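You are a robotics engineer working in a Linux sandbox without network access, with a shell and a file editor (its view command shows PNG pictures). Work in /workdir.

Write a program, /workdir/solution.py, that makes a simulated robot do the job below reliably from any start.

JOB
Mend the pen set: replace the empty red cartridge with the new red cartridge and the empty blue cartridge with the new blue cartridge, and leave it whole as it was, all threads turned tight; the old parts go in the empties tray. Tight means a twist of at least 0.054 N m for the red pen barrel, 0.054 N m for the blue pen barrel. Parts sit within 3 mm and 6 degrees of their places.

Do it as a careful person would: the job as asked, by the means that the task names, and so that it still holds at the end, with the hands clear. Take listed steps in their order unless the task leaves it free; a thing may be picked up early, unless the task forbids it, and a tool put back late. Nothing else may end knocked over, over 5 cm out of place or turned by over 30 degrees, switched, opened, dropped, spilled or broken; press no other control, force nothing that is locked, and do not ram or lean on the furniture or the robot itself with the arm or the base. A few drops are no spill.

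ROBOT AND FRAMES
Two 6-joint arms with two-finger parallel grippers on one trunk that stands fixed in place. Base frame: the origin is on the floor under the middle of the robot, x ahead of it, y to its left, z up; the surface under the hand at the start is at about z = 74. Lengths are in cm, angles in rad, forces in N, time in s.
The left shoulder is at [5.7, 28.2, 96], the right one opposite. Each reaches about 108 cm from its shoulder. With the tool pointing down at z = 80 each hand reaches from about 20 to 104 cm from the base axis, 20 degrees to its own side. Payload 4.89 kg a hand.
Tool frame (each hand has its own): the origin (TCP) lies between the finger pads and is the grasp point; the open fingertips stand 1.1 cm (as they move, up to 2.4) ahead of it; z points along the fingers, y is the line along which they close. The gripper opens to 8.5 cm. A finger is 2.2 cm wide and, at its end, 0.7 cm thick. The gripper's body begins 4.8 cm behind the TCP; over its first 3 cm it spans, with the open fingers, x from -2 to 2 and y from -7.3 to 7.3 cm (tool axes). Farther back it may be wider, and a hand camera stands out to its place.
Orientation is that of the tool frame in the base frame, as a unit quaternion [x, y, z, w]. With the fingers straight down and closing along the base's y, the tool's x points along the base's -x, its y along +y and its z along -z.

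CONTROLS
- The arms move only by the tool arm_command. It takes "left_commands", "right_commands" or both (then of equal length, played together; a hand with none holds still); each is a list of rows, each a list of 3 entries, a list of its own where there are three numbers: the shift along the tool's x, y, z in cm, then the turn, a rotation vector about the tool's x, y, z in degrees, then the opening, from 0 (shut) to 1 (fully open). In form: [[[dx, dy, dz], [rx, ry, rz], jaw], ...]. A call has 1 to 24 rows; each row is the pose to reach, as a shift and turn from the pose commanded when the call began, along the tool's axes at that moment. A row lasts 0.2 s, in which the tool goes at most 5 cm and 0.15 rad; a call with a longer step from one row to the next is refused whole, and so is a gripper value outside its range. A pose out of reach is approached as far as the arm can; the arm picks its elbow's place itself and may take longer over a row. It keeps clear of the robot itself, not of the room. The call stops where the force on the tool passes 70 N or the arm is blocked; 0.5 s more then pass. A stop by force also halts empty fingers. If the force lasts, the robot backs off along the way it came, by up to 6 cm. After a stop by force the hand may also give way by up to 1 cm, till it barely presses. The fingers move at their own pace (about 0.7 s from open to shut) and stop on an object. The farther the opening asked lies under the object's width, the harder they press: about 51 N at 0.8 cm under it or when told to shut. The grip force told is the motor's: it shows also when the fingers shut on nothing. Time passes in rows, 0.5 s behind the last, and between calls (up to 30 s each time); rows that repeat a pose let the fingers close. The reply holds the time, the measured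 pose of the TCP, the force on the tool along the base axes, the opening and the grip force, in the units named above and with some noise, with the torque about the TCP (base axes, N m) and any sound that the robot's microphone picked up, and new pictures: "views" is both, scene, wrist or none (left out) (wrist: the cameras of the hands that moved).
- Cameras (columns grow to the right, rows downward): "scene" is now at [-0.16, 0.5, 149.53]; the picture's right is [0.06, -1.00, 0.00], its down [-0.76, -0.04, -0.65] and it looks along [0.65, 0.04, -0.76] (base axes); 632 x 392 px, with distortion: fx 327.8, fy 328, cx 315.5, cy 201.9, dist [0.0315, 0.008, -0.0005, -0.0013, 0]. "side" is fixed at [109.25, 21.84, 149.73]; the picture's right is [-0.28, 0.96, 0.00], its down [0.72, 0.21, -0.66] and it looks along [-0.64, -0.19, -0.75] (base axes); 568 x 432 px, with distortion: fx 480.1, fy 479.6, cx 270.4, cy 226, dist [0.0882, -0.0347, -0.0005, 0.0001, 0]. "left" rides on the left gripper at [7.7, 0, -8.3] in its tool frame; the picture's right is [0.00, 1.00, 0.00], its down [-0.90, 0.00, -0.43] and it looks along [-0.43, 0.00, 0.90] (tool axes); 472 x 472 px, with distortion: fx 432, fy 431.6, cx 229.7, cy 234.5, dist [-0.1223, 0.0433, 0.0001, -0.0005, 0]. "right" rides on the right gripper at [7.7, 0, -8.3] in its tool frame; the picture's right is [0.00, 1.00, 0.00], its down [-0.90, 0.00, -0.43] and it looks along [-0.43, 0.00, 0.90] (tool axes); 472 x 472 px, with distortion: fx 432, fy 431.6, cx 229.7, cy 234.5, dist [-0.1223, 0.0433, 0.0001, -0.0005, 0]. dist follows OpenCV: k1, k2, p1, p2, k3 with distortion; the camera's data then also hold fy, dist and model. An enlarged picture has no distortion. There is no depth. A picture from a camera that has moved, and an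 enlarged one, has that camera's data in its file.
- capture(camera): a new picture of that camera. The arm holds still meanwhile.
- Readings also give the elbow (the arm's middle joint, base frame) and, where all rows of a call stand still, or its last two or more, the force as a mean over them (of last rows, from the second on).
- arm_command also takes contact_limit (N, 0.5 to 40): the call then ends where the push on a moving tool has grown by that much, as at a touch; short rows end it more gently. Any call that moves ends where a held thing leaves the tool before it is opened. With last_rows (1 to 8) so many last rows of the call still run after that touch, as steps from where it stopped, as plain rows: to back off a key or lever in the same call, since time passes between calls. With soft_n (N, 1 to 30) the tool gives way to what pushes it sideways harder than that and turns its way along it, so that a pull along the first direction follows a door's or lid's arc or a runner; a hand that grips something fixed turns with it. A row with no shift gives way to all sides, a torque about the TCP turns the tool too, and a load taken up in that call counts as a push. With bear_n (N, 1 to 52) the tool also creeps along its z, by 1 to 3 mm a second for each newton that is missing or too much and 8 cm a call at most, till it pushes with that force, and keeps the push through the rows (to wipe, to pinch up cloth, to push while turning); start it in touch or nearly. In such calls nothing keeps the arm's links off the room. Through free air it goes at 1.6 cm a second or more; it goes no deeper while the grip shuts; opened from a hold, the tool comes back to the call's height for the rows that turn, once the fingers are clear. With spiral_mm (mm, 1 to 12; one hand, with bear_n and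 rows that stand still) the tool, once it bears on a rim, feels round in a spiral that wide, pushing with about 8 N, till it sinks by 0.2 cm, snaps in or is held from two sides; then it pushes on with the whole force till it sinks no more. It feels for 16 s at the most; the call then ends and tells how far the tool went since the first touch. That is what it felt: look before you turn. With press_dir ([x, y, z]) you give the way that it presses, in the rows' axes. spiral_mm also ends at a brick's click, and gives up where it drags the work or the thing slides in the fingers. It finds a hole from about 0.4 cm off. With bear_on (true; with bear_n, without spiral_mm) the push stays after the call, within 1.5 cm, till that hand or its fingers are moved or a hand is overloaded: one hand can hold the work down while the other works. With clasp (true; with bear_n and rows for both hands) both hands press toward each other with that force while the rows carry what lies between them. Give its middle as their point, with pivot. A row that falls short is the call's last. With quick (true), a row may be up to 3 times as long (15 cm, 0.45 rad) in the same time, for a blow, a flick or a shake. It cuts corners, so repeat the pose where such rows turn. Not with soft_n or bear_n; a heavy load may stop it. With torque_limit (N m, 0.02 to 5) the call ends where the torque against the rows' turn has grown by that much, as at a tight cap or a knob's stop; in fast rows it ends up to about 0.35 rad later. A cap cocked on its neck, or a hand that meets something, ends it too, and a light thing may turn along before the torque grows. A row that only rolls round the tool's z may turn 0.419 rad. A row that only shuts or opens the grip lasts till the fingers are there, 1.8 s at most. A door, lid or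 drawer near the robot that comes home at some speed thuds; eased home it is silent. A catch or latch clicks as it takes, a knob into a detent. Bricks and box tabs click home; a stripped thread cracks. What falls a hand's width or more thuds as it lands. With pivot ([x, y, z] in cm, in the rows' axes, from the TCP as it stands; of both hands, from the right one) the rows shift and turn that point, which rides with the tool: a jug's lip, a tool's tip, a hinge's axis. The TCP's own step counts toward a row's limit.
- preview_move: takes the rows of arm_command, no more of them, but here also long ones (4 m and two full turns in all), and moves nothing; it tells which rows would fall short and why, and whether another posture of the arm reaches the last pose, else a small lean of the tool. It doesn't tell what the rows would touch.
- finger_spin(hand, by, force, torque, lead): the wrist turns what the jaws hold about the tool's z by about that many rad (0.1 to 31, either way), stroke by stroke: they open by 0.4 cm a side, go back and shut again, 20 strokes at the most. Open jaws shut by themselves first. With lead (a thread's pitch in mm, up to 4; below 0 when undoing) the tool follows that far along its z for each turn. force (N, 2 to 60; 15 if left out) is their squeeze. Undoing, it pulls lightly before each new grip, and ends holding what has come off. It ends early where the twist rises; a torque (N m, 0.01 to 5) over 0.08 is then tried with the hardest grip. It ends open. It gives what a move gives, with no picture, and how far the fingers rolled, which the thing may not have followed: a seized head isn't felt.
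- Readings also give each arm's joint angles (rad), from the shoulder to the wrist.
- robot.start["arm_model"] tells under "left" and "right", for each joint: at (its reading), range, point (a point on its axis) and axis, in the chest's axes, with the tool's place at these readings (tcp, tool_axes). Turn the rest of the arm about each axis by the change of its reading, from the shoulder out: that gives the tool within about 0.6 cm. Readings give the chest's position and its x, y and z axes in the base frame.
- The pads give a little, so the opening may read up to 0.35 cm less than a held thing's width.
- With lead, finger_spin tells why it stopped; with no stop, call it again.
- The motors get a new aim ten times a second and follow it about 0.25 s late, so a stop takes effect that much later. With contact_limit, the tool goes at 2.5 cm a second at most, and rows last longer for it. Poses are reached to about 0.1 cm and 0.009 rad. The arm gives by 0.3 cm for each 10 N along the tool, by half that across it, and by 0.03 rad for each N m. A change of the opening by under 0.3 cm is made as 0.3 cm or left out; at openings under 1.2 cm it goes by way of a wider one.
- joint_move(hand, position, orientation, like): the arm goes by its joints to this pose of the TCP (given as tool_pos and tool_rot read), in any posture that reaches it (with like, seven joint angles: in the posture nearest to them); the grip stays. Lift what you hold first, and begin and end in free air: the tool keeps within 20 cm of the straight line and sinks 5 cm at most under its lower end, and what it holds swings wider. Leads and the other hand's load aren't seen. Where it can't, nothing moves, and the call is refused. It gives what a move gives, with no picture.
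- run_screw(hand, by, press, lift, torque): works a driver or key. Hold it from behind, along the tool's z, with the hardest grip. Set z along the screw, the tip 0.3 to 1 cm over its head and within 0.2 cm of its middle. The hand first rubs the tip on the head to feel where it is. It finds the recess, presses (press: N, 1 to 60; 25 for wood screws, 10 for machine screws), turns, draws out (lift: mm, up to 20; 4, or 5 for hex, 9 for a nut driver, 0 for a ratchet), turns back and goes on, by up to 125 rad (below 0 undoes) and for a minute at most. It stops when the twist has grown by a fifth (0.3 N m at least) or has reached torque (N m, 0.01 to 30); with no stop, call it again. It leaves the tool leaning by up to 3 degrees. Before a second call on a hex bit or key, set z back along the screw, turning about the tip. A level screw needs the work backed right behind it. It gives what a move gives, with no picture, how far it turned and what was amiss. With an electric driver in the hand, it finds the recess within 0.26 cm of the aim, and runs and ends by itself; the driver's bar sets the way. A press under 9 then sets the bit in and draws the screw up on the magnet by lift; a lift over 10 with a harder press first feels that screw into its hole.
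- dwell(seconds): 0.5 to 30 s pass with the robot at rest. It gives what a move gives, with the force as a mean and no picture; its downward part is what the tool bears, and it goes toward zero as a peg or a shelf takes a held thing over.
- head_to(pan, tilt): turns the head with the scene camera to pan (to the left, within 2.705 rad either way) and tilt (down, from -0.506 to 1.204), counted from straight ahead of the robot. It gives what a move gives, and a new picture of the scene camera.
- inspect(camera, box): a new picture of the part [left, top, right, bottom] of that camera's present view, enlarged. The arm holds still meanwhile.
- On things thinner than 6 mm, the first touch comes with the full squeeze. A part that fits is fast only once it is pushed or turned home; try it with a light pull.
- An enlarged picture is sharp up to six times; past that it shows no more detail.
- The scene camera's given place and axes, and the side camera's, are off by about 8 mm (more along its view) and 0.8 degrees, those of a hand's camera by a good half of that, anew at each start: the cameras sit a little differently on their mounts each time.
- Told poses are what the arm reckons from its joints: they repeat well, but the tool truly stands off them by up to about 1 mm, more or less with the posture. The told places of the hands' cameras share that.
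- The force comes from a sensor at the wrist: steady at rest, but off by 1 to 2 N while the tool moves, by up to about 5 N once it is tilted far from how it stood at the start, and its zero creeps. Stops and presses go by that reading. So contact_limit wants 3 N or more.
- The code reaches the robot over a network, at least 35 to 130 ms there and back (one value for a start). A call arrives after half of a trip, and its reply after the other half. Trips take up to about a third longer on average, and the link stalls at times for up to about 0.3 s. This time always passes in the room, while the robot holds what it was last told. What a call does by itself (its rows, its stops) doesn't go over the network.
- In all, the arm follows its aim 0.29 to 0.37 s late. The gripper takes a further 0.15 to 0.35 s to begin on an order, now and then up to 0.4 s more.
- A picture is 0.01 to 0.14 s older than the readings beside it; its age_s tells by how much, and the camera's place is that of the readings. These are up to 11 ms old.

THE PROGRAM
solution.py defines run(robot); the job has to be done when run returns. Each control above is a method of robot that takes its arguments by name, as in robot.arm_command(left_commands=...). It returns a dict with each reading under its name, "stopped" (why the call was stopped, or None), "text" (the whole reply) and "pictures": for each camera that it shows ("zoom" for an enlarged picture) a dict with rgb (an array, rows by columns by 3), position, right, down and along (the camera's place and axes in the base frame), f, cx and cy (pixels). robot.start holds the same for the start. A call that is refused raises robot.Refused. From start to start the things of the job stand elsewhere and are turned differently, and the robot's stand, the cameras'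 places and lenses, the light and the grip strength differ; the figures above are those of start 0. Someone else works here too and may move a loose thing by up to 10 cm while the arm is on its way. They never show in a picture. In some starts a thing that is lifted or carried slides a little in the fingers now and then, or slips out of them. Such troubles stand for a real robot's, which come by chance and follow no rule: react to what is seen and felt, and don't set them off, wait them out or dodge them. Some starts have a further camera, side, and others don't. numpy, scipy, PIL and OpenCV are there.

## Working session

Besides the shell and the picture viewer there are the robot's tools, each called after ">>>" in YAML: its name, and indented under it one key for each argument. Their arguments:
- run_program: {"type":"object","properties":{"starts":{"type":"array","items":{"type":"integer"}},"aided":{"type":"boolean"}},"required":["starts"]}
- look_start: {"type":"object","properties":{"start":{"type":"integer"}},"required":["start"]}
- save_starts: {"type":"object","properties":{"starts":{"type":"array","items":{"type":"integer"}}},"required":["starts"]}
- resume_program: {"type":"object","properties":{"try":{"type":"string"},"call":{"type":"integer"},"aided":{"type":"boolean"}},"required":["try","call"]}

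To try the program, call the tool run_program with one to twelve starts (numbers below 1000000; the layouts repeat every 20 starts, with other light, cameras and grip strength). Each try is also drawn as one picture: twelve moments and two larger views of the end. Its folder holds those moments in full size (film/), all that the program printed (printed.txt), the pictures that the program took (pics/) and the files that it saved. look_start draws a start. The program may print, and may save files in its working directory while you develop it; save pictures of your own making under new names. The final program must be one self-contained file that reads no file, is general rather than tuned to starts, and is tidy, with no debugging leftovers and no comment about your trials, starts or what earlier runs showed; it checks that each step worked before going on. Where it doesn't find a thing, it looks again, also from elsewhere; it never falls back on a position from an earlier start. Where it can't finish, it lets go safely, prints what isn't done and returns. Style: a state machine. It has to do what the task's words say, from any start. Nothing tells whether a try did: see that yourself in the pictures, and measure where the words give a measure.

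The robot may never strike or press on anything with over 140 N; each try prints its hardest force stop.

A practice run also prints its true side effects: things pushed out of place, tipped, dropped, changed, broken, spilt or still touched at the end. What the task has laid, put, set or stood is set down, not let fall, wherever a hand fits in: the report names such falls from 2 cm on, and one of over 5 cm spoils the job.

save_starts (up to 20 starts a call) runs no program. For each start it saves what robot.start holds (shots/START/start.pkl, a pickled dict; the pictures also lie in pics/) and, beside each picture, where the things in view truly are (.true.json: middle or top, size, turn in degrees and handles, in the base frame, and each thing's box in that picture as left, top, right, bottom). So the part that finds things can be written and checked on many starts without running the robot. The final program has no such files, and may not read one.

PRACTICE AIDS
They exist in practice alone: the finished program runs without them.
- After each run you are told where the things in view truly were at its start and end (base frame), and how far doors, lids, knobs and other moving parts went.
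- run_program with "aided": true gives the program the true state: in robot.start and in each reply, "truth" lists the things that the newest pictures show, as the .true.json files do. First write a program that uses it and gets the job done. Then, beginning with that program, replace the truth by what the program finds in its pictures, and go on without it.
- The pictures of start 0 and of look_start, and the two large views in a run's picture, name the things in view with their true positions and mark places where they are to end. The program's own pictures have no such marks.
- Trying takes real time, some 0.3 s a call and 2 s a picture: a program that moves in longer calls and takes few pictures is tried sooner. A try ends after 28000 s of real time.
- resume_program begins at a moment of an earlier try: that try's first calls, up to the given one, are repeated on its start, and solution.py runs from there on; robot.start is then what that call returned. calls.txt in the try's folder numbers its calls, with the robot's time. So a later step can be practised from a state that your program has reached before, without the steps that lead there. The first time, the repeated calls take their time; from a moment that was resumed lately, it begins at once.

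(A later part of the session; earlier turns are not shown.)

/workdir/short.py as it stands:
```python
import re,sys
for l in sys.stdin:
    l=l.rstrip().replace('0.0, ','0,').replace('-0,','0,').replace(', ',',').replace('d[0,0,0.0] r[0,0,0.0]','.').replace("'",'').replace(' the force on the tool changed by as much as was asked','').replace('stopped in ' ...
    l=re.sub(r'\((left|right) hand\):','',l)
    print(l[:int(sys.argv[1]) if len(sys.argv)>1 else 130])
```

>>> run_program:
  starts: [2,3,4,5,9,10,11,12,13,14,15,19]
  aided: true

```text
start 2: the program ran to its end; ended at 409 s after 232 calls; force stops 0; side effects: tp dry blue was dropped, not set down; picture: runs/021_start2/film.png
truly, at the start (base frame, cm): pen stand middle [77.1, 1.2, 77.3], turned -108.0 degrees; red nib section middle [78.5, 5.2, 79.3], turned -108.0 degrees; red cartridge middle [77.4, -25.3, 77.1], turned -89.0 degrees; red pen barrel middle [78.5, 5.2, 84.2], turned -108.0 degrees; blue nib section middle [75.8, -2.8, 79.3], turned -108.0 degrees; blue cartridge middle [81.8, -17.3, 77.1], turned -89.0 degrees; blue pen barrel middle [75.8, -2.8, 84.2], turned -108.0 degrees; empties tray top [74.6, 19.2, 75.2], turned -89.0 degrees; empties tray middle [74.6, 19.2, 76.0], turned -89.0 degrees; green cartridge middle [77.4, -17.3, 77.1], turned -89.0 degrees; black cartridge middle [77.4, -21.3, 77.1], turned -89.0 degrees; barrel rest middle [84.6, 19.3, 76.2], turned -89.0 degrees; cartridge holder middle [79.6, -21.3, 75.6], turned -89.0 degrees; teal work mat middle [78.4, -0.8, 74.4], turned -89.0 degrees
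truly, at the end (base frame, cm): pen stand middle [77.2, 1.3, 77.3], turned -109.0 degrees; red nib section middle [78.6, 5.2, 79.3], turned -109.0 degrees; red cartridge middle [77.9, -25.0, 77.3], turned -80.0 degrees; red pen barrel middle [83.4, 17.1, 79.2], turned 140.0 degrees; blue nib section middle [75.8, -2.7, 79.3], turned -109.0 degrees; blue cartridge middle [81.2, -17.9, 77.5], turned -71.0 degrees; blue pen barrel middle [84.9, 20.5, 79.2], turned 149.0 degrees; empty red cartridge middle [67.3, 14.8, 75.2], turned -72.0 degrees; empty blue cartridge middle [75.3, 21.6, 75.6], turned 7.0 degrees; empties tray top [74.7, 19.2, 75.2], turned -89.0 degrees; empties tray middle [74.7, 19.2, 76.0], turned -89.0 degrees; barrel rest middle [84.7, 19.3, 76.2], turned -89.0 degrees; teal work mat middle [78.4, -0.8, 74.4], turned -89.0 degrees; tester pen leaflet middle [105.0, 0.6, 87.3], turned -90.0 degrees; black cartridge middle [77.5, -21.3, 77.1], turned -89.0 degrees; green cartridge middle [77.5, -17.3, 77.1], turned -89.0 degrees

start 3: the program ran to its end; ended at 403 s after 227 calls; force stops 1, the hardest at 85 N; side effects: tp ink blue is still touched; tp dry red was dropped, not set down; picture: runs/021_start3/film.png
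truly, at the start (base frame, cm): pen stand middle [78.1, 5.3, 77.3], turned -101.0 degrees; red nib section middle [78.9, 9.4, 79.3], turned -101.0 degrees; red cartridge middle [71.9, -16.5, 77.1], turned -90.0 degrees; red pen barrel middle [78.9, 9.4, 84.2], turned -101.0 degrees; blue nib section middle [77.3, 1.2, 79.3], turned -101.0 degrees; blue cartridge middle [76.3, -8.5, 77.1], turned -90.0 degrees; blue pen barrel middle [77.3, 1.2, 84.2], turned -101.0 degrees; empties tray top [65.9, 6.4, 75.2], turned -95.0 degrees; black cartridge middle [71.9, -12.5, 77.1], turned -90.0 degrees; green cartridge middle [71.9, -8.5, 77.1], turned -90.0 degrees; cartridge holder middle [74.1, -12.5, 75.6], turned -90.0 degrees; barrel rest middle [79.4, 28.0, 76.2], turned -90.0 degrees; empties tray middle [65.9, 6.4, 76.0], turned -95.0 degrees; teal work mat middle [73.0, 8.0, 74.4], turned -90.0 degrees
truly, at the end (base frame, cm): pen stand middle [78.3, 5.4, 77.3], turned -101.0 degrees; red nib section middle [79.1, 9.5, 79.3], turned -101.0 degrees; red cartridge middle [72.2, -16.1, 77.1], turned -98.0 degrees; red pen barrel middle [80.9, 18.7, 75.6], turned 169.0 degrees; blue nib section middle [77.5, 1.2, 79.3], turned -101.0 degrees; blue cartridge middle [61.5, -27.9, 105.2], turned -79.0 degrees; blue pen barrel middle [89.2, 0.9, 74.8], turned 173.0 degrees; empty red cartridge middle [66.6, 9.5, 75.6], turned 45.0 degrees; empty blue cartridge middle [63.7, 5.8, 77.1], turned -122.0 degrees; empties tray top [66.0, 6.5, 75.2], turned -95.0 degrees; green cartridge middle [72.1, -8.2, 77.1], turned -90.0 degrees; empties tray middle [66.0, 6.5, 76.0], turned -95.0 degrees; teal work mat middle [73.1, 8.0, 74.4], turned -90.0 degrees; black cartridge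 middle [72.1, -12.2, 77.1], turned -90.0 degrees; cartridge holder middle [74.3, -12.2, 75.6], turned -90.0 degrees; tester pen leaflet middle [99.8, 1.6, 87.3], turned -90.0 degrees

start 4: the program ran to its end; ended at 424 s after 234 calls; force stops 0; side effects: tp dry red was dropped, not set down; picture: runs/021_start4/film.png
truly, at the start (base frame, cm): pen stand middle [67.2, 7.5, 77.3], turned -77.0 degrees; red nib section middle [66.2, 11.6, 79.3], turned -77.0 degrees; red cartridge middle [67.3, -13.9, 77.1], turned -88.0 degrees; red pen barrel middle [66.2, 11.6, 84.2], turned -77.0 degrees; blue nib section middle [68.1, 3.5, 79.3], turned -77.0 degrees; blue cartridge middle [71.5, -5.7, 77.1], turned -88.0 degrees; blue pen barrel middle [68.1, 3.5, 84.2], turned -77.0 degrees; empties tray top [63.7, 30.6, 75.2], turned -88.0 degrees; black cartridge middle [67.2, -9.9, 77.1], turned -88.0 degrees; green cartridge middle [67.1, -5.9, 77.1], turned -88.0 degrees; cartridge holder middle [69.4, -9.8, 75.6], turned -88.0 degrees; empties tray middle [63.7, 30.6, 76.0], turned -88.0 degrees; barrel rest middle [73.7, 30.8, 76.2], turned -88.0 degrees; teal work mat middle [67.8, 10.7, 74.4], turned -88.0 degrees
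truly, at the end (base frame, cm): pen stand middle [67.3, 7.7, 77.3], turned -77.0 degrees; red nib section middle [66.4, 11.7, 79.3], turned -77.0 degrees; red cartridge middle [66.9, 0.4, 77.4], turned 5.0 degrees; red pen barrel middle [69.8, 30.0, 77.3], turned 91.0 degrees; blue nib section middle [68.3, 3.6, 79.3], turned -77.0 degrees; blue cartridge middle [70.6, 1.4, 77.4], turned -14.0 degrees; blue pen barrel middle [75.4, 28.6, 76.4], turned -159.0 degrees; empty red cartridge middle [62.0, 23.5, 75.2], turned 117.0 degrees; empty blue cartridge middle [66.5, 17.9, 76.3], turned 62.0 degrees; empties tray top [63.8, 30.6, 75.2], turned -88.0 degrees; teal work mat middle [67.8, 10.7, 74.4], turned -88.0 degrees; empties tray middle [63.8, 30.6, 76.0], turned -88.0 degrees; barrel rest middle [73.8, 30.9, 76.2], turned -88.0 degrees; green cartridge middle [67.4, -5.8, 77.1], turned -90.0 degrees; tester pen leaflet middle [95.7, 13.8, 87.3], turned -92.0 degrees; black cartridge middle [67.4, -9.9, 77.1], turned -90.0 degrees

start 5: the program ran to its end; ended at 405 s after 222 calls; force stops 0; side effects: none; picture: runs/021_start5/film.png
truly, at the start (base frame, cm): pen stand middle [71.9, -9.0, 77.3], turned -104.0 degrees; red nib section middle [72.9, -4.9, 79.3], turned -104.0 degrees; red cartridge middle [66.7, -32.8, 77.1], turned -91.0 degrees; red pen barrel middle [72.9, -4.9, 84.2], turned -104.0 degrees; blue nib section middle [70.9, -13.1, 79.3], turned -104.0 degrees; blue cartridge middle [71.3, -24.9, 77.1], turned -91.0 degrees; blue pen barrel middle [70.9, -13.1, 84.2], turned -104.0 degrees; empties tray top [65.3, 11.7, 75.2], turned -91.0 degrees; black cartridge middle [66.8, -28.8, 77.1], turned -91.0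 degrees; green cartridge middle [66.9, -24.8, 77.1], turned -91.0 degrees; cartridge holder middle [69.0, -28.9, 75.6], turned -91.0 degrees; empties tray middle [65.3, 11.7, 76.0], turned -91.0 degrees; teal work mat middle [68.4, -8.4, 74.4], turned -91.0 degrees; barrel rest middle [75.3, 11.5, 76.2], turned -91.0 degrees
truly, at the end (base frame, cm): pen stand middle [72.0, -9.0, 77.3], turned -104.0 degrees; red nib section middle [73.0, -4.9, 79.3], turned -104.0 degrees; red cartridge middle [72.2, -14.9, 77.4], turned -38.0 degrees; red pen barrel middle [87.4, 11.9, 77.2], turned 59.0 degrees; blue nib section middle [71.0, -13.1, 79.3], turned -104.0 degrees; blue cartridge middle [54.4, -44.0, 74.4], turned -85.0 degrees; blue pen barrel middle [77.7, 4.5, 75.6], turned 75.0 degrees; empty red cartridge middle [65.6, 8.9, 75.6], turned -120.0 degrees; empty blue cartridge middle [67.9, 2.1, 76.7], turned -15.0 degrees; empties tray top [65.4, 11.7, 75.2], turned -91.0 degrees; teal work mat middle [68.5, -8.4, 74.4], turned -91.0 degrees; empties tray middle [65.4, 11.7, 76.0], turned -91.0 degrees; barrel rest middle [75.4, 11.5, 76.2], turned -91.0 degrees; tester pen leaflet middle [95.6, -7.8, 87.3], turned -93.0 degrees; green cartridge middle [67.1, -24.8, 77.1], turned -91.0 degrees; black cartridge middle [67.0, -28.8, 77.1], turned -91.0 degrees

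start 9: the program ran to its end; ended at 442 s after 235 calls; force stops 0; side effects: tp dry red was dropped, not set down; tp dry blue was dropped, not set down; picture: runs/021_start9/film.png
truly, at the start (base frame, cm): pen stand middle [70.4, -3.1, 77.3], turned -144.0 degrees; red nib section middle [73.8, -0.6, 79.3], turned -144.0 degrees; red cartridge middle [70.5, -24.5, 77.1], turned -92.0 degrees; red pen barrel middle [73.8, -0.6, 84.2], turned -144.0 degrees; blue nib section middle [67.0, -5.6, 79.3], turned -144.0 degrees; blue cartridge middle [75.2, -16.6, 77.1], turned -92.0 degrees; blue pen barrel middle [67.0, -5.6, 84.2], turned -144.0 degrees; empties tray top [69.4, 20.1, 75.2], turned -92.0 degrees; empties tray middle [69.4, 20.1, 76.0], turned -92.0 degrees; black cartridge middle [70.7, -20.5, 77.1], turned -92.0 degrees; green cartridge middle [70.8, -16.5, 77.1], turned -92.0 degrees; barrel rest middle [79.4, 19.8, 76.2], turned -92.0 degrees; teal work mat middle [72.4, 0.0, 74.4], turned -92.0 degrees; cartridge holder middle [72.9, -20.5, 75.6], turned -92.0 degrees
truly, at the end (base frame, cm): pen stand middle [70.5, -3.0, 77.3], turned -145.0 degrees; red nib section middle [73.9, -0.6, 79.3], turned -145.0 degrees; red cartridge middle [68.5, -4.3, 77.4], turned 21.0 degrees; red pen barrel middle [79.2, 20.4, 79.2], turned 114.0 degrees; blue nib section middle [67.1, -5.4, 79.3], turned -145.0 degrees; blue cartridge middle [72.9, -12.1, 75.2], turned -148.0 degrees; blue pen barrel middle [84.9, 9.3, 75.6], turned 157.0 degrees; empty red cartridge middle [67.7, 11.8, 75.2], turned -94.0 degrees; empty blue cartridge middle [70.4, 16.9, 75.6], turned 50.0 degrees; empties tray top [69.5, 20.1, 75.2],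 turned -92.0 degrees; empties tray middle [69.5, 20.1, 76.0], turned -92.0 degrees; barrel rest middle [79.5, 19.8, 76.2], turned -92.0 degrees; teal work mat middle [72.5, 0.0, 74.4], turned -92.0 degrees; tester pen leaflet middle [100.2, 13.7, 87.3], turned -91.0 degrees; black cartridge middle [70.7, -20.3, 77.1], turned -92.0 degrees; green cartridge middle [70.9, -16.3, 77.1], turned -92.0 degrees

start 10: the program ran to its end; ended at 416 s after 234 calls; force stops 0; side effects: tp dry blue was dropped, not set down; picture: runs/021_start10/film.png
truly, at the start (base frame, cm): pen stand middle [66.2, -13.1, 77.3], turned -102.0 degrees; red nib section middle [67.1, -9.0, 79.3], turned -102.0 degrees; red cartridge middle [61.1, -38.2, 77.1], turned -91.0 degrees; red pen barrel middle [67.1, -9.0, 84.2], turned -102.0 degrees; blue nib section middle [65.3, -17.2, 79.3], turned -102.0 degrees; blue cartridge middle [65.7, -30.3, 77.1], turned -91.0 degrees; blue pen barrel middle [65.3, -17.2, 84.2], turned -102.0 degrees; empties tray top [59.8, 6.3, 75.2], turned -91.0 degrees; empties tray middle [59.8, 6.3, 76.0], turned -91.0 degrees; black cartridge middle [61.2, -34.2, 77.1], turned -91.0 degrees; green cartridge middle [61.3, -30.2, 77.1], turned -91.0 degrees; cartridge holder middle [63.4, -34.3, 75.6], turned -91.0 degrees; barrel rest middle [69.8, 6.1, 76.2], turned -91.0 degrees; mounting board middle [65.0, -78.0, 90.1], turned -90.0 degrees; teal work mat middle [62.9, -13.7, 74.4], turned -91.0 degrees
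truly, at the end (base frame, cm): pen stand middle [66.3, -13.2, 77.3], turned -102.0 degrees; red nib section middle [67.2, -9.1, 79.3], turned -102.0 degrees; red cartridge middle [61.3, -24.0, 75.2], turned -179.0 degrees; red pen barrel middle [57.2, -2.6, 75.6], turned 176.0 degrees; blue nib section middle [65.4, -17.3, 79.3], turned -102.0 degrees; blue cartridge middle [65.8, -30.6, 77.1], turned -92.0 degrees; blue pen barrel middle [78.7, 7.0, 75.3], turned 132.0 degrees; empty red cartridge middle [64.2, -2.1, 76.7], turned -114.0 degrees; empty blue cartridge middle [59.9, -3.8, 75.2], turned -107.0 degrees; empties tray top [59.9, 6.3, 75.2], turned -91.0 degrees; teal work mat middle [62.9, -13.8, 74.4], turned -91.0 degrees; empties tray middle [59.9, 6.3, 76.0], turned -91.0 degrees; barrel rest middle [69.9, 6.1, 76.2], turned -91.0 degrees; tester pen leaflet middle [90.2, -8.0, 87.3], turned -93.0 degrees; green cartridge middle [61.3, -30.4, 77.1], turned -92.0 degrees; black cartridge middle [61.1, -34.4, 77.1], turned -92.0 degrees

start 11: the program ran to its end; ended at 412 s after 232 calls; force stops 0; side effects: tp dry red was dropped, not set down; tp dry blue was dropped, not set down; picture: runs/021_start11/film.png
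truly, at the start (base frame, cm): pen stand middle [63.8, 8.6, 77.3], turned -79.0 degrees; red nib section middle [63.0, 12.7, 79.3], turned -79.0 degrees; red cartridge middle [65.7, -18.4, 77.1], turned -90.0 degrees; red pen barrel middle [63.0, 12.7, 84.2], turned -79.0 degrees; blue nib section middle [64.6, 4.5, 79.3], turned -79.0 degrees; blue cartridge middle [70.1, -10.4, 77.1], turned -90.0 degrees; blue pen barrel middle [64.6, 4.5, 84.2], turned -79.0 degrees; empties tray top [63.5, 26.1, 75.2], turned -90.0 degrees; empties tray middle [63.5, 26.1, 76.0], turned -90.0 degrees; black cartridge middle [65.7, -14.4, 77.1], turned -90.0 degrees; green cartridge middle [65.7, -10.4, 77.1], turned -90.0 degrees; barrel rest middle [73.5, 26.1, 76.2], turned -90.0 degrees; cartridge holder middle [67.9, -14.4, 75.6], turned -90.0 degrees; teal work mat middle [66.9, 6.1, 74.4], turned -90.0 degrees
truly, at the end (base frame, cm): pen stand middle [64.9, 8.2, 77.3], turned -86.0 degrees; red nib section middle [64.6, 12.4, 79.3], turned -86.0 degrees; red cartridge middle [54.4, 6.9, 75.2], turned 79.0 degrees; red pen barrel middle [62.5, 8.6, 77.8], turned 117.0 degrees; blue nib section middle [65.1, 4.0, 79.3], turned -86.0 degrees; blue cartridge middle [67.8, -2.7, 75.2], turned -162.0 degrees; blue pen barrel middle [69.7, 18.3, 78.4], turned 166.0 degrees; empty red cartridge middle [63.1, 23.4, 75.6], turned -10.0 degrees; empty blue cartridge middle [63.4, 28.3, 75.6], turned 5.0 degrees; empties tray top [63.5, 26.2, 75.2], turned -90.0 degrees; empties tray middle [63.5, 26.2, 76.0], turned -90.0 degrees; barrel rest middle [73.5, 26.1, 76.2], turned -90.0 degrees; teal work mat middle [67.0, 6.1, 74.4], turned -90.0 degrees; tester pen leaflet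 middle [95.6, 13.6, 87.3], turned -84.0 degrees; black cartridge middle [65.8, -14.2, 77.1], turned -90.0 degrees; green cartridge middle [65.8, -10.2, 77.1], turned -90.0 degrees

start 12: the program ran to its end; ended at 274 s after 173 calls; force stops 0; side effects: tp barrel blue is still touched; picture: runs/021_start12/film.png
truly, at the start (base frame, cm): pen stand middle [77.6, -8.2, 77.3], turned -93.0 degrees; red nib section middle [77.8, -4.0, 79.3], turned -93.0 degrees; red cartridge middle [71.8, -30.7, 77.1], turned -89.0 degrees; red pen barrel middle [77.8, -4.0, 84.2], turned -93.0 degrees; blue nib section middle [77.4, -12.4, 79.3], turned -93.0 degrees; blue cartridge middle [76.0, -22.6, 77.1], turned -89.0 degrees; blue pen barrel middle [77.4, -12.4, 84.2], turned -93.0 degrees; empties tray top [68.4, 13.7, 75.2], turned -89.0 degrees; empties tray middle [68.4, 13.7, 76.0], turned -89.0 degrees; barrel rest middle [78.4, 13.9, 76.2], turned -89.0 degrees; black cartridge middle [71.7, -26.7, 77.1], turned -89.0 degrees; green cartridge middle [71.6, -22.7, 77.1], turned -89.0 degrees; cartridge holder middle [73.9, -26.7, 75.6], turned -89.0 degrees; teal work mat middle [72.4, -6.2, 74.4], turned -89.0 degrees
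truly, at the end (base frame, cm): pen stand middle [61.1, -38.4, 95.8], turned -103.0 degrees; red nib section middle [62.2, -34.2, 97.4], turned -103.0 degrees; red cartridge middle [68.9, -14.1, 75.2], turned 2.0 degrees; red pen barrel middle [62.4, -33.8, 102.4], turned -103.0 degrees; blue nib section middle [60.3, -42.3, 98.1], turned -103.0 degrees; blue cartridge middle [82.2, -1.1, 75.2], turned 24.0 degrees; blue pen barrel middle [60.5, -42.0, 103.1], turned -103.0 degrees; empties tray top [68.4, 13.7, 75.2], turned -89.0 degrees; teal work mat middle [72.4, -6.2, 74.4], turned -89.0 degrees; green cartridge middle [71.7, -22.7, 77.1], turned -89.0 degrees; black cartridge middle [71.7, -26.7, 77.1], turned -89.0 degrees; cartridge holder middle [73.9, -26.6, 75.6], turned -89.0 degrees; tester pen leaflet middle [102.8, -13.0, 87.3], turned -90.0 degrees; barrel rest middle [78.4, 13.9, 76.2], turned -89.0 degrees; empties tray middle [68.4, 13.7, 76.0], turned -89.0 degrees; mounting board middle [75.0, -78.0, 90.1], turned -90.0 degrees

start 13: the program ran to its end; ended at 430 s after 236 calls; force stops 0; side effects: tp dry red was dropped, not set down; picture: runs/021_start13/film.png
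truly, at the start (base frame, cm): pen stand middle [64.1, -4.9, 77.3], turned -71.0 degrees; red nib section middle [62.7, -0.9, 79.3], turned -71.0 degrees; red cartridge middle [62.6, -32.5, 77.1], turned -88.0 degrees; red pen barrel middle [62.7, -0.9, 84.2], turned -71.0 degrees; blue nib section middle [65.4, -8.9, 79.3], turned -71.0 degrees; blue cartridge middle [66.8, -24.4, 77.1], turned -88.0 degrees; blue pen barrel middle [65.4, -8.9, 84.2], turned -71.0 degrees; empties tray top [59.0, 11.9, 75.2], turned -88.0 degrees; black cartridge middle [62.5, -28.5, 77.1], turned -88.0 degrees; green cartridge middle [62.4, -24.5, 77.1], turned -88.0 degrees; cartridge holder middle [64.7, -28.4, 75.6], turned -88.0 degrees; empties tray middle [59.0, 11.9, 76.0], turned -88.0 degrees; teal work mat middle [63.1, -8.0, 74.4], turned -88.0 degrees; barrel rest middle [69.0, 12.2, 76.2], turned -88.0 degrees
truly, at the end (base frame, cm): pen stand middle [64.2, -4.9, 77.3], turned -71.0 degrees; red nib section middle [62.9, -0.9, 79.3], turned -71.0 degrees; red cartridge middle [64.8, -19.4, 75.2], turned 2.0 degrees; red pen barrel middle [78.9, 13.9, 74.9], turned 169.0 degrees; blue nib section middle [65.6, -8.9, 79.3], turned -71.0 degrees; blue cartridge middle [66.8, -24.4, 77.1], turned -66.0 degrees; blue pen barrel middle [66.2, -5.2, 80.6], turned 179.0 degrees; empty red cartridge middle [58.8, 12.7, 75.6], turned -147.0 degrees; empty blue cartridge middle [67.8, -4.1, 77.4], turned 88.0 degrees; empties tray top [59.1, 11.9, 75.2], turned -88.0 degrees; teal work mat middle [63.1, -8.0, 74.4], turned -88.0 degrees; barrel rest middle [69.1, 12.2, 76.2], turned -88.0 degrees; empties tray middle [59.1, 11.9, 76.0], turned -88.0 degrees; tester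 pen leaflet middle [89.3, -7.2, 87.3], turned -90.0 degrees; green cartridge middle [62.5, -24.5, 77.1], turned -89.0 degrees; black cartridge middle [62.6, -28.5, 77.1], turned -89.0 degrees

start 14: the program ran to its end; ended at 110 s after 65 calls; force stops 0; side effects: none; picture: runs/021_start14/film.png
truly, at the start (base frame, cm): pen stand middle [66.8, -4.1, 77.3], turned -79.0 degrees; red nib section middle [66.0, 0.0, 79.3], turned -79.0 degrees; red cartridge middle [62.0, -26.5, 77.1], turned -89.0 degrees; red pen barrel middle [66.0, 0.0, 84.2], turned -79.0 degrees; blue nib section middle [67.6, -8.3, 79.3], turned -79.0 degrees; blue cartridge middle [66.3, -18.5, 77.1], turned -89.0 degrees; blue pen barrel middle [67.6, -8.3, 84.2], turned -79.0 degrees; empties tray top [52.7, -5.8, 75.2], turned -91.0 degrees; black cartridge middle [62.0, -22.5, 77.1], turned -89.0 degrees; barrel rest middle [69.1, 18.1, 76.2], turned -89.0 degrees; green cartridge middle [61.9, -18.5, 77.1], turned -89.0 degrees; cartridge holder middle [64.2, -22.5, 75.6], turned -89.0 degrees; mounting board middle [65.0, -68.0, 90.1], turned -90.0 degrees; teal work mat middle [62.9, -2.0, 74.4], turned -89.0 degrees; empties tray middle [52.7, -5.8, 76.0], turned -91.0 degrees
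truly, at the end (base frame, cm): pen stand middle [67.0, -4.8, 77.3], turned -78.0 degrees; red nib section middle [66.2, -0.7, 79.3], turned -78.0 degrees; red cartridge middle [62.3, -19.2, 78.2], turned -28.0 degrees; red pen barrel middle [66.2, -0.7, 84.2], turned -78.0 degrees; blue nib section middle [67.9, -8.9, 79.3], turned -78.0 degrees; blue cartridge middle [65.7, -5.0, 77.4], turned 9.0 degrees; blue pen barrel middle [67.9, -8.9, 84.2], turned -78.0 degrees; empties tray top [52.7, -5.8, 75.2], turned -91.0 degrees; green cartridge middle [61.8, -18.2, 77.1], turned -92.0 degrees; teal work mat middle [62.9, -2.0, 74.4], turned -89.0 degrees; black cartridge middle [62.0, -22.3, 77.1], turned -90.0 degrees; cartridge holder middle [64.2, -22.3, 75.6], turned -90.0 degrees; empties tray middle [52.7, -5.8, 76.0], turned -91.0 degrees; tester pen leaflet middle [89.6, -6.9, 87.3], turned -92.0 degrees; barrel rest middle [69.1, 18.1, 76.2], turned -89.0 degrees
     max(map(arm.stretch, (here, *later)))))
  File "solution.py", line 880, in <lambda>
    return min(self.arms, key=lambda arm: (max(arm.stretch(here), MOST_STRETCH),
                                               ~~~~~~~~~~~^^^^^^
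  File "solution.py", line 572, in stretch
    return self.posture(Pose(xy, HIGHEST_CARRY))[0]
           ~~~~~~~~~~~~^^^^^^^^^^^^^^^^^^^^^^^^^
  File "solution.py", line 563, in posture
    wrist = pose.position + HAND_LENGTH * up - self.root
            ~~~~~~~~~~~~~~^~~~~~~~~~~~~~~~~~
ValueError: operands could not be broadcast together with shapes (2,) (3,)

start 15: the program ran to its end; ended at 435 s after 235 calls; force stops 0; side effects: tp dry blue was dropped, not set down; picture: runs/021_start15/film.png
truly, at the start (base frame, cm): pen stand middle [64.0, 7.6, 77.3], turned -115.0 degrees; red nib section middle [65.8, 11.4, 79.3], turned -115.0 degrees; red cartridge middle [66.7, -16.3, 77.1], turned -90.0 degrees; red pen barrel middle [65.8, 11.4, 84.2], turned -115.0 degrees; blue nib section middle [62.3, 3.8, 79.3], turned -115.0 degrees; blue cartridge middle [71.2, -8.3, 77.1], turned -90.0 degrees; blue pen barrel middle [62.3, 3.8, 84.2], turned -115.0 degrees; empties tray top [64.8, 28.2, 75.2], turned -90.0 degrees; black cartridge middle [66.8, -12.3, 77.1], turned -90.0 degrees; green cartridge middle [66.8, -8.3, 77.1], turned -90.0 degrees; cartridge holder middle [69.0, -12.3, 75.6], turned -90.0 degrees; empties tray middle [64.8, 28.2, 76.0], turned -90.0 degrees; teal work mat middle [68.1, 8.2, 74.4], turned -90.0 degrees; barrel rest middle [74.8, 28.1, 76.2], turned -90.0 degrees; tester pen leaflet middle [93.7, 2.2, 87.3], turned -90.0 degrees
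truly, at the end (base frame, cm): pen stand middle [64.2, 7.6, 77.3], turned -115.0 degrees; red nib section middle [66.0, 11.4, 79.3], turned -115.0 degrees; red cartridge middle [66.9, 5.9, 77.4], turned -10.0 degrees; red pen barrel middle [74.7, 28.5, 79.2], turned 145.0 degrees; blue nib section middle [62.4, 3.8, 79.3], turned -115.0 degrees; blue cartridge middle [70.8, -0.8, 75.2], turned 11.0 degrees; blue pen barrel middle [74.5, 17.0, 75.6], turned 21.0 degrees; empty red cartridge middle [57.1, 23.4, 75.2], turned 92.0 degrees; empty blue cartridge middle [65.0, 18.8, 76.7], turned -40.0 degrees; empties tray top [64.8, 28.2, 75.2], turned -90.0 degrees; teal work mat middle [68.2, 8.2, 74.4], turned -90.0 degrees; empties tray middle [64.8, 28.2, 76.0], turned -90.0 degrees; barrel rest middle [74.8, 28.1, 76.2], turned -90.0 degrees; green cartridge middle [67.1, -8.2, 77.1], turned -91.0 degrees; tester pen leaflet middle [93.7, 2.2, 87.3], turned -90.0 degrees; black cartridge middle [67.0, -12.2, 77.1], turned -91.0 degrees

start 19: the program ran to its end; ended at 420 s after 241 calls; force stops 0; side effects: tp dry red was dropped, not set down; picture: runs/021_start19/film.png
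truly, at the start (base frame, cm): pen stand middle [75.1, -8.2, 77.3], turned -86.0 degrees; red nib section middle [74.9, -4.1, 79.3], turned -86.0 degrees; red cartridge middle [71.9, -35.4, 77.1], turned -91.0 degrees; red pen barrel middle [74.9, -4.1, 84.2], turned -86.0 degrees; blue nib section middle [75.4, -12.4, 79.3], turned -86.0 degrees; blue cartridge middle [76.4, -27.4, 77.1], turned -91.0 degrees; blue pen barrel middle [75.4, -12.4, 84.2], turned -86.0 degrees; empties tray top [70.1, 9.1, 75.2], turned -91.0 degrees; empties tray middle [70.1, 9.1, 76.0], turned -91.0 degrees; black cartridge middle [71.9, -31.4, 77.1], turned -91.0 degrees; green cartridge middle [72.0, -27.4, 77.1], turned -91.0 degrees; cartridge holder middle [74.1, -31.4, 75.6], turned -91.0 degrees; barrel rest middle [80.1, 9.0, 76.2], turned -91.0 degrees; teal work mat middle [73.4, -10.9, 74.4], turned -91.0 degrees
truly, at the end (base frame, cm): pen stand middle [75.3, -8.3, 77.3], turned -86.0 degrees; red nib section middle [75.1, -4.1, 79.3], turned -86.0 degrees; red cartridge middle [73.2, -28.4, 76.9], turned -24.0 degrees; red pen barrel middle [73.1, 2.7, 75.6], turned 115.0 degrees; blue nib section middle [75.6, -12.5, 79.3], turned -86.0 degrees; blue cartridge middle [76.2, -18.6, 76.2], turned -105.0 degrees; blue pen barrel middle [76.0, 2.8, 76.9], turned 65.0 degrees; empty red cartridge middle [69.8, 9.4, 75.6], turned -142.0 degrees; empty blue cartridge middle [71.4, -3.9, 77.4], turned -109.0 degrees; empties tray top [70.2, 9.1, 75.2], turned -91.0 degrees; teal work mat middle [73.5, -10.9, 74.4], turned -91.0 degrees; empties tray middle [70.2, 9.1, 76.0], turned -91.0 degrees; barrel rest middle [80.2, 9.0, 76.2], turned -91.0 degrees; green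 cartridge middle [71.9, -27.4, 77.1], turned -90.0 degrees; tester pen leaflet middle [100.6, -8.1, 87.3], turned -93.0 degrees; black cartridge middle [71.8, -31.4, 77.1], turned -91.0 degrees
```

```bash
cd /workdir; awk '/== UNSCREW red/,/== END/' runs/021_start12/log.txt | python3 short.py 135 | head -120
```

```text
== UNSCREW red barrel (call 64,t 118,real 101)
  #65 t119 R n2 d[-0.05,-0.03,-6.5] r[0,0,0.0]  -> [77.5,-12.45,92.61] F[0.8,0.2,-11.6] Tz-0.03 w1.56/40
  #66 t120 R n1 d[-0.02,0.07,-0.68] r[-1.0,0,0.0]  -> [77.53,-12.39,93.28] F[1.2,-0.7,-11.7] Tz-0.01 w1.56/40
  #67 t123 R n10 d[16.31,-29.69,-12.52] r[0,0,-0.0]  -> [60.99,-42.2,105.45] F[1.1,-0.3,-12.0] Tz-0.02 w1.56/40
  #68 t124 R n1 d[-0.07,0.23,-0.35] r[1.0,0,0.0]  -> [61.06,-41.96,105.79] F[1.4,0.2,-12.0] Tz0.0 w1.56/40
  #69 t128 L n12 d[-16.75,-39.97,13.0] r[0,0,-0.0]  -> [77.84,-3.9,92.85] F[-0.6,-0.2,0.0] Tz0.0 w8.52/0
  #70 capture {camera: left}
  #71 t131 L n4 d[2.59,1.65,-14.85] r[3.0,-5.0,0.0]  -> [75.22,-2.31,107.67] F[0.2,0.5,-0.9] Tz0.01 w8.52/0
  #72 capture {camera: left}
  #73 t133 L n4 d[-1.32,-0.85,15.08] r[-3.0,5.0,0.0]  -> [77.81,-3.95,92.83] F[-0.5,-0.1,0.3] Tz0.02 w8.52/0
  #74 capture {camera: left}
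  #75 t134 L n4 d[2.59,1.65,-14.85] r[3.0,-5.0,0.0]  -> [75.19,-2.26,107.63] F[-0.2,-0.2,-1.1] Tz0.03 w8.52/0
  #76 capture {camera: left}
  #77 t136 L n4 d[-1.32,-0.85,15.08] r[-3.0,5.0,-0.0]  -> [77.83,-3.97,92.79] F[-0.2,0.1,0.0] Tz0.03 w8.52/0
  #78 capture {camera: left}
  #79 t140 L n12 d[16.75,39.97,-13.0] r[0,0,-0.0]  -> [61.01,36.03,105.72] F[-0.3,-1.0,-0.3] Tz0.01 w8.52/0
  #80 capture {camera: scene}
  #81 head_to {pan: 0,tilt: 0.85}
  #82 head_to {pan: 0.4,tilt: 0.8}
  #83 head_to {pan: -0.4,tilt: 0.8}
  #84 head_to {pan: 0,tilt: 0.85}
  #85 t151 L n12 d[-16.75,-39.97,13.0] r[0,0,-46.0]  -> [77.85,-3.92,92.83] F[-0.3,0,-0.3] Tz0.02 w8.52/0
  #86 capture {camera: left}
  #87 t154 L n4 d[0.62,3.01,-14.85] r[6.0,-1.0,-0.0]  -> [75.26,-2.3,107.64] F[-0.1,0.2,-0.5] Tz0.02 w8.52/0
  #88 capture {camera: left}
  #89 t158 L n15 d[-0.32,-1.54,15.08] r[-3.0,5.0,92.0]  -> [77.84,-3.98,92.78] F[-0.3,-0.2,0.0] Tz0.03 w8.52/0
  #90 capture {camera: left}
  #91 t159 L n4 d[2.99,-0.7,-14.85] r[-1.0,-6.0,-0.0]  -> [75.21,-2.32,107.62] F[-0.2,0,-0.8] Tz0.02 w8.52/0
  #92 capture {camera: left}
!! Setback the pen stand was not found
== UNSCREW blue barrel (call 92,t 159,real 189)
  #93 t163 L n11 d[37.37,16.53,-1.41] r[-1.0,6.0,-46.0]  -> [61.11,36.01,105.72] F[-0.6,-0.7,0.0] Tz0.01 w8.52/0
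  #94 t166 R n10 d[-16.32,29.65,12.5] r[0,0,0.0]  -> [77.35,-12.33,93.38] F[0.8,-0.2,-10.8] Tz-0.01 w1.56/39
  #95 t168 R n1 d[0,0,0.5] r[0,0,-0.0]  -> [77.37,-12.33,92.85] F[1.6,-0.1,-10.9] Tz0.01 w1.56/40
  #96 capture {camera: right}
  #97 t170 R n4 d[0,0,-15.0] r[0,0,0.0]  -> [77.43,-12.27,107.79] F[1.5,-0.7,-12.1] Tz-0.02 w1.56/40
  #98 capture {camera: right}
  #99 t172 R n5 d[-3.49,6.56,14.5] r[0,0,-0.0]  -> [80.84,-5.61,93.34] F[0.8,-0.2,-11.9] Tz0.0 w1.53/39
  #100 t174 R n1 d[0,0,0.5] r[0,0,0.0]  -> [80.88,-5.67,92.8] F[1.4,-0.1,-11.9] Tz0.03 w1.53/40
  #101 capture {camera: right}
  #102 t175 R n1 d[0,0,-0.5] r[0,0,0.0]  -> [80.89,-5.7,93.21] F[1.0,0.2,-12.2] Tz-0.01 w1.53/40
  #103 t176 R n4 d[2.76,-1.34,-14.35] r[-2.0,-5.0,0.0]  -> [78.18,-7.08,107.63] F[0,-0.6,-12.4] Tz0.0 w1.53/40
  #104 capture {camera: right}
  #105 t178 R n4 d[-2.55,-5.35,14.41] r[2.0,5.0,0.0]  -> [82.0,-11.74,93.3] F[1.1,-0.3,-10.9] Tz-0.01 w1.53/40
  #106 t179 R n1 d[0,0,0.5] r[0,0,0.0]  -> [82.01,-11.76,92.78] F[1.6,-0.1,-11.2] Tz0.01 w1.53/40
  #107 capture {camera: right}
  #108 t180 R n1 d[0,0,-0.5] r[0,0,0.0]  -> [81.98,-11.71,93.27] F[1.3,-0.7,-11.6] Tz-0.02 w1.53/40
  #109 t183 R n10 d[20.89,-30.14,-12.5] r[0,0,-0.0]  -> [61.06,-41.91,105.79] F[1.2,-0.2,-11.9] Tz-0.03 w1.53/40
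  #110 capture {camera: scene}
  #111 head_to {pan: 0,tilt: 0.85}
  #112 head_to {pan: 0.4,tilt: 0.8}
  #113 head_to {pan: -0.4,tilt: 0.8}
  #114 head_to {pan: 0,tilt: 0.85}
  #115 t194 R n10 d[-20.89,30.14,12.5] r[0,0,-46.0]  -> [81.94,-11.74,93.33] F[1.2,-0.4,-11.9] Tz-0.01 w1.53/40
  #116 t195 R n1 d[0,0,0.5] r[0,0,-0.0]  -> [81.9,-11.75,92.85] F[1.3,-0.1,-11.2] Tz0.01 w1.53/40
  #117 capture {camera: right}
  #118 t196 R n1 d[0,0,-0.5] r[0,0,0.0]  -> [81.91,-11.78,93.38] F[1.0,-0.4,-11.7] Tz-0.01 w1.53/40
  #119 t198 R n4 d[2.8,1.26,-14.35] r[2.0,-5.0,-0.0]  -> [79.12,-12.89,107.63] F[1.0,-0.6,-12.4] Tz0.0 w1.53/40
  #120 capture {camera: right}
  #121 t202 R n15 d[-2.39,-1.51,14.7] r[2.0,6.0,92.0]  -> [83.14,-11.67,93.36] F[0.8,0.3,-11.1] Tz0.09 w1.56/40 thud
  #122 t203 R n1 d[0,0,0.5] r[0,0,-0.0]  -> [83.05,-11.73,93.03] F[-1.7,-1.2,-7.3] Tz0.03 w1.56/40
  #123 t205 R n1 d[-0.13,0.07,0.23] r[0,0,0.0]  -> [83.29,-11.69,92.62] F[-1.3,-1.4,-10.0] Tz-0.04 w1.56/40
!! Setback the right hand did not get where it should
== PULL empty red cartridge (call 123,t 205,real 302)
  #124 t206 R n1 d[0,-0.01,-0.5] r[0,0,0.0]  -> [83.33,-11.73,93.02] F[1.4,0.3,-11.4] Tz-0.03 w1.53/40
  #125 t209 R n10 d[-6.44,-37.15,-12.28] r[-1.0,0,-46.0]  -> [61.03,-41.99,105.73] F[0.9,-0.3,-11.9] Tz0.0 w1.53/40
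  #126 t212 L n12 d[-17.93,-40.52,13.0] r[0,0,0.0]  -> [78.97,-4.56,92.87] F[-0.5,-0.3,-0.2] Tz0.0 w8.52/0
  #127 capture {camera: left}
  #128 t214 L n4 d[2.59,1.65,-14.85] r[3.0,-5.0,0.0]  -> [76.43,-2.87,107.65] F[-0.2,0.1,-0.5] Tz-0.01 w8.52/0
  #129 capture {camera: left}
  #130 t216 L n4 d[-1.33,-0.84,15.08] r[-3.0,5.0,0.0]  -> [79.05,-4.52,92.77] F[-0.3,0.2,0.0] Tz0.03 w8.52/0
  #131 capture {camera: left}
  #132 t217 L n4 d[2.59,1.65,-14.85] r[3.0,-5.0,-0.0]  -> [76.43,-2.84,107.61] F[0.6,0.1,-0.7] Tz0.0 w8.52/0
  #133 capture {camera: left}
  #134 t219 L n4 d[-1.33,-0.84,15.08] r[-3.0,5.0,-0.0]  -> [79.03,-4.6,92.78] F[0,0,-0.2] Tz0.03 w8.52/0
  #135 capture {camera: left}
  #136 t223 L n12 d[17.93,40.52,-13.0] r[0,0,0.0]  -> [61.1,36.0,105.73] F[0,-0.3,-0.2] Tz0.02 w8.52/0
  #137 capture {camera: scene}
  #138 head_to {pan: 0,tilt: 0.85}
  #139 head_to {pan: 0.4,tilt: 0.8}
  #140 head_to {pan: -0.4,tilt: 0.8}
  #141 head_to {pan: 0,tilt: 0.85}
  #142 t234 L n12 d[-17.93,-40.52,13.0] r[0,0,-46.0]  -> [78.99,-4.4,92.84] F[0.1,0.2,-0.1] Tz0.03 w8.52/0
  #143 capture {camera: left}
  #144 t236 L n4 d[0.62,3.01,-14.85] r[6.0,-1.0,-0.0]  -> [76.44,-2.89,107.65] F[0,0.4,-0.7] Tz0.0 w8.52/0
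  #145 capture {camera: left}
  #146 t240 L n15 d[-0.32,-1.54,15.08] r[-3.0,5.0,92.0]  -> [79.03,-4.53,92.81] F[0,-0.1,0.1] Tz0.03 w8.52/0
  #147 capture {camera: left}
  #148 t242 L n4 d[2.99,-0.71,-14.85] r[-1.0,-6.0,0.0]  -> [76.36,-2.84,107.63] F[-0.4,0.3,-1.0] Tz0.0 w8.52/0
  #149 capture {camera: left}
!! Setback the pen stand was not found
== PULL empty blue cartridge (call 149,t 242,real 367)
  #150 t245 L n8 d[-6.55,-2.3,15.82] r[1.0,-6.0,-46.0]  -> [80.66,-10,92.52] F[-0.2,0.4,0.0] Tz0.04 w8.52/0
  #151 capture {camera: left}
  #152 t247 L n4 d[2.52,1.75,-14.85] r[3.0,-5.0,0.0]  -> [75.78,-6.52,106.48] F[0.3,0,-1.0] Tz0.01 w8.52/0
  #153 capture {camera: left}
  #154 t248 L n4 d[-1.29,-0.9,15.08] r[-3.0,5.0,-0.0]  -> [80.56,-10.01,92.57] F[0.1,0.8,-0.4] Tz0.0 w8.52/0
  #155 capture {camera: left}
  #156 t250 L n4 d[2.52,1.75,-14.85] r[3.0,-5.0,0.0]  -> [75.79,-6.53,106.46] F[0,0.8,-1.0] Tz-0.01 w8.52/0
  #157 capture {camera: left}
  #158 t252 L n4 d[-1.29,-0.9,15.08] r[-3.0,5.0,-0.0]  -> [80.66,-10.01,92.52] F[0.1,0.7,-0.3] Tz0.0 w8.52/0
  #159 capture {camera: left}
  #160 t256 L n13 d[16.7,44.01,-21.46] r[-7.0,9.0,0.0]  -> [61.03,35.98,105.81] F[-0.1,-0.4,0.1] Tz0.01 w8.52/0
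  #161 capture {camera: scene}
  #162 head_to {pan: 0,tilt: 0.85}
  #163 head_to {pan: 0.4,tilt: 0.8}
  #164 head_to {pan: -0.4,tilt: 0.8}
  #165 head_to {pan: 0,tilt: 0.85}
  #166 t266 L n13 d[-19.57,-46.01,13.31] r[10,-6.0,-46.0]  -> [80.59,-10.05,92.5] F[-0.1,0.5,-0.9] Tz0.01 w8.52/0
  #167 capture {camera: left}
  #168 t268 L n4 d[0.5,3.03,-14.85] r[6.0,-1.0,0.0]  -> [75.77,-6.6,106.39] F[0.1,0.9,-1.0] Tz-0.02 w8.52/0
  #169 capture {camera: left}
  #170 t272 L n15 d[-0.25,-1.55,15.08] r[-4.0,5.0,92.0]  -> [80.62,-10.05,92.47] F[-0.2,0.5,-0.4] Tz0.04 w8.52/0
  #171 capture {camera: left}
  #172 t274 L n4 d[3.01,-0.58,-14.85] r[-1.0,-6.0,-0.0]  -> [75.73,-6.55,106.44] F[0.3,0.8,-0.8] Tz-0.01 w8.52/0
  #173 capture {camera: left}
!! Setback the pen stand was not found
== END call 173 t 274 real 416
```

```bash
cd /workdir && for s in 2 3 4 5 9 10 11 13 14 15 19; do echo "--- $s"; grep -h '!!\|NO DROP\|70 N\|blocked' runs/021_start$s/log.txt | python3 short.py 200; done; tail -32 runs/021_start14/log.txt | head -12 | python3 short.py 150
```

```text
--- 2
!! Slipped the new red cartridge slipped from the fingers
!! Slipped the new blue cartridge slipped from the fingers
!! Slipped the red barrel slipped from the fingers
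!! Slipped the blue barrel slipped from the fingers
!! Slipped the empty red cartridge slipped from the fingers
!! Slipped the empty blue cartridge slipped from the fingers
--- 3
!! Slipped the new red cartridge slipped from the fingers
!! Setback the right hand did not get where it should
!! Slipped the red barrel slipped from the fingers
!! Slipped the blue barrel slipped from the fingers
!! Slipped the empty red cartridge slipped from the fingers
!! Slipped the empty blue cartridge slipped from the fingers
--- 4
!! Slipped the new red cartridge slipped from the fingers
!! Slipped the new blue cartridge slipped from the fingers
!! Slipped the red barrel slipped from the fingers
!! Slipped the blue barrel slipped from the fingers
!! Slipped the empty red cartridge slipped from the fingers
!! Slipped the empty blue cartridge slipped from the fingers
--- 5
!! Slipped the new red cartridge slipped from the fingers
!! Setback the right hand did not get where it should
!! Slipped the red barrel slipped from the fingers
!! Slipped the blue barrel slipped from the fingers
!! Slipped the empty red cartridge slipped from the fingers
!! Slipped the empty blue cartridge slipped from the fingers
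--- 9
!! Slipped the new red cartridge slipped from the fingers
!! Slipped the new blue cartridge slipped from the fingers
!! Slipped the red barrel slipped from the fingers
!! Slipped the blue barrel slipped from the fingers
!! Slipped the empty red cartridge slipped from the fingers
!! Slipped the empty blue cartridge slipped from the fingers
--- 10
!! Slipped the new red cartridge slipped from the fingers
!! Slipped the new blue cartridge slipped from the fingers
!! Slipped the red barrel slipped from the fingers
!! Slipped the blue barrel slipped from the fingers
!! Slipped the empty red cartridge slipped from the fingers
!! Slipped the empty blue cartridge slipped from the fingers
--- 11
!! Slipped the new red cartridge slipped from the fingers
!! Slipped the new blue cartridge slipped from the fingers
!! Setback the left hand did not get where it should
!! Slipped the blue barrel slipped from the fingers
!! Slipped the empty red cartridge slipped from the fingers
!! Slipped the empty blue cartridge slipped from the fingers
--- 13
!! Slipped the new red cartridge slipped from the fingers
!! Slipped the new blue cartridge slipped from the fingers
!! Slipped the red barrel slipped from the fingers
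!! Slipped the blue barrel slipped from the fingers
!! Slipped the empty red cartridge slipped from the fingers
!! Slipped the empty blue cartridge slipped from the fingers
--- 14
!! Slipped the new red cartridge slipped from the fingers
!! Setback the right hand did not get where it should
!! Slipped the new blue cartridge slipped from the fingers
--- 15
!! Slipped the new red cartridge slipped from the fingers
!! Slipped the new blue cartridge slipped from the fingers
!! Slipped the red barrel slipped from the fingers
!! Slipped the blue barrel slipped from the fingers
!! Slipped the empty red cartridge slipped from the fingers
!! Slipped the empty blue cartridge slipped from the fingers
--- 19
!! Slipped the new red cartridge slipped from the fingers
!! Slipped the new blue cartridge slipped from the fingers
!! Slipped the red barrel slipped from the fingers
!! Slipped the blue barrel slipped from the fingers
!! Slipped the empty red cartridge slipped from the fingers
!! Slipped the empty blue cartridge slipped from the fingers
<run_path>.Slipped: the new blue cartridge slipped from the fingers

During handling of the above exception,another exception occurred:

Traceback (most recent call last):
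  File "solution.py",line 1342,in run
    try: job.run()
         ~~~~~~~^^
  File "solution.py",line 1257,in script
    go(red.barrel,28,Step.UNSCREW,Step.PARK)
    ~~^^^^^^^^^^^^^^^^^^^^^^^^^^^^^^^^^^^^^^^^^
  File "solution.py",line 1248,in go
```

```bash
cd /workdir && awk '/== TAKE new blue/,/== UNSCREW red/' runs/021_start12/log.txt | python3 short.py 150; grep 'TRUE' runs/021_start12/log.txt | cut -c1-250
```

```text
== TAKE new blue cartridge (call 47,t 87,real 72)
  #48 t92 R n18 d[9.57,10.11,-0.0] r[0,0,120.0]  -> [73.9,-26.69,92.72] F[0.6,-0.2,-0.3] Tz0.0 w8.52/0
  #49 capture {camera: right}
   LOC cartridge holder err [-0.04  0.04] yaw -0.1
   INK new blue cartridge -0.79
   INK new blue cartridge -0.69
   INK new blue cartridge -0.78
   INK new blue cartridge -0.12
   INK new blue cartridge 0.48
   INK new blue cartridge -0.64
  #50 t94 R n2 .  -> [73.9,-26.68,92.72] F[0.69,-0.06,-0.51] Tz-0.01 w2.01/0
  #51 t98 R n14 d[-2.15,4.08,10.55] r[0,0,-90.0]  -> [76.04,-22.63,82.2] F[0.7,-0.3,-0.7] Tz0.01 w2.01/0
  #52 t99 R n1 d[0,0,0.25] r[0,0,0.0]  -> [76.04,-22.62,81.92] F[1.2,-0.4,-0.3] Tz0.01 w2.01/0
  #53 t101 R n6 d[0,0,2.8] r[0,0,0.0] {contact_limit: 4.0} -> [76.05,-22.61,79.15] F[0.5,-0.7,-0.4] Tz0.01 w2.01/0
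  #54 t102 R n2 .  -> [76.05,-22.61,79.14] F[0.52,-0.49,-0.34] Tz0.0 w0.72/40
  #55 t104 R n2 .  -> [76.05,-22.61,79.15] F[0.54,-0.49,-0.33] Tz-0.01 w2.01/0
  #56 t106 R n4 d[0,0,0.0] r[0,0,90.0]  -> [76.05,-22.61,79.16] F[1.0,-0.1,-0.4] Tz0.0 w2.01/0
  #57 t107 R n2 .  -> [76.05,-22.61,79.18] F[0.94,-0.32,0.48] Tz-0.01 w0.72/39
  #58 t109 R n3 d[0,0,-2.5] r[0,0,-0.0]  -> [76.04,-22.65,81.64] F[1.0,-0.6,-0.5] Tz-0.02 w0.72/40
== INSERT new blue cartridge (call 58,t 109,real 90)
  #59 t110 R n3 d[0,0,-11.5] r[0,0,0.0]  -> [76.03,-22.59,93.21] F[0.7,0.5,0.3] Tz-0.03 w0.72/40
  #60 t112 R n3 d[-1.38,10.15,0.0] r[0,0,-0.0]  -> [77.41,-12.53,93.17] F[0.5,0.1,-0.6] Tz-0.01 w0.72/40
  #61 t114 R n1 d[0,0,0.4] r[0,0,-0.0]  -> [77.4,-12.43,92.8] F[0.8,0.3,-0.1] Tz0.01 w0.72/40
  #62 capture {camera: right}
   LOC pen stand err [-0.01  0.07] yaw 0.1
   DROP new blue cartridge at row 0
  #63 t116 R n3 d[0,0.05,6.6] r[0,0,0.0]  -> [77.47,-12.34,86.77] F[0.3,-0.2,12.8] Tz-0.01 w3.0/0
  #64 t118 R n2 d[0,0,0] r[0,0,0]  -> [77.52,-12.37,86.79] F[0.82,-0.18,12.79] Tz-0.07 w1.56/40
!! Setback the right hand did not get where it should
== UNSCREW red barrel (call 64,t 118,real 101)
   TRUE new red cartridge {'name': 'red cartridge', 'centre': [68.9, -14.1, 75.2], 'size': [0.7, 0.7, 3.8], 'yaw': 2.0, 'tilt': 90, 'foot_top_z': [74.8, 75.6], 'when': 47} last_seen [ 76.22961811 -10.65641333]
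```

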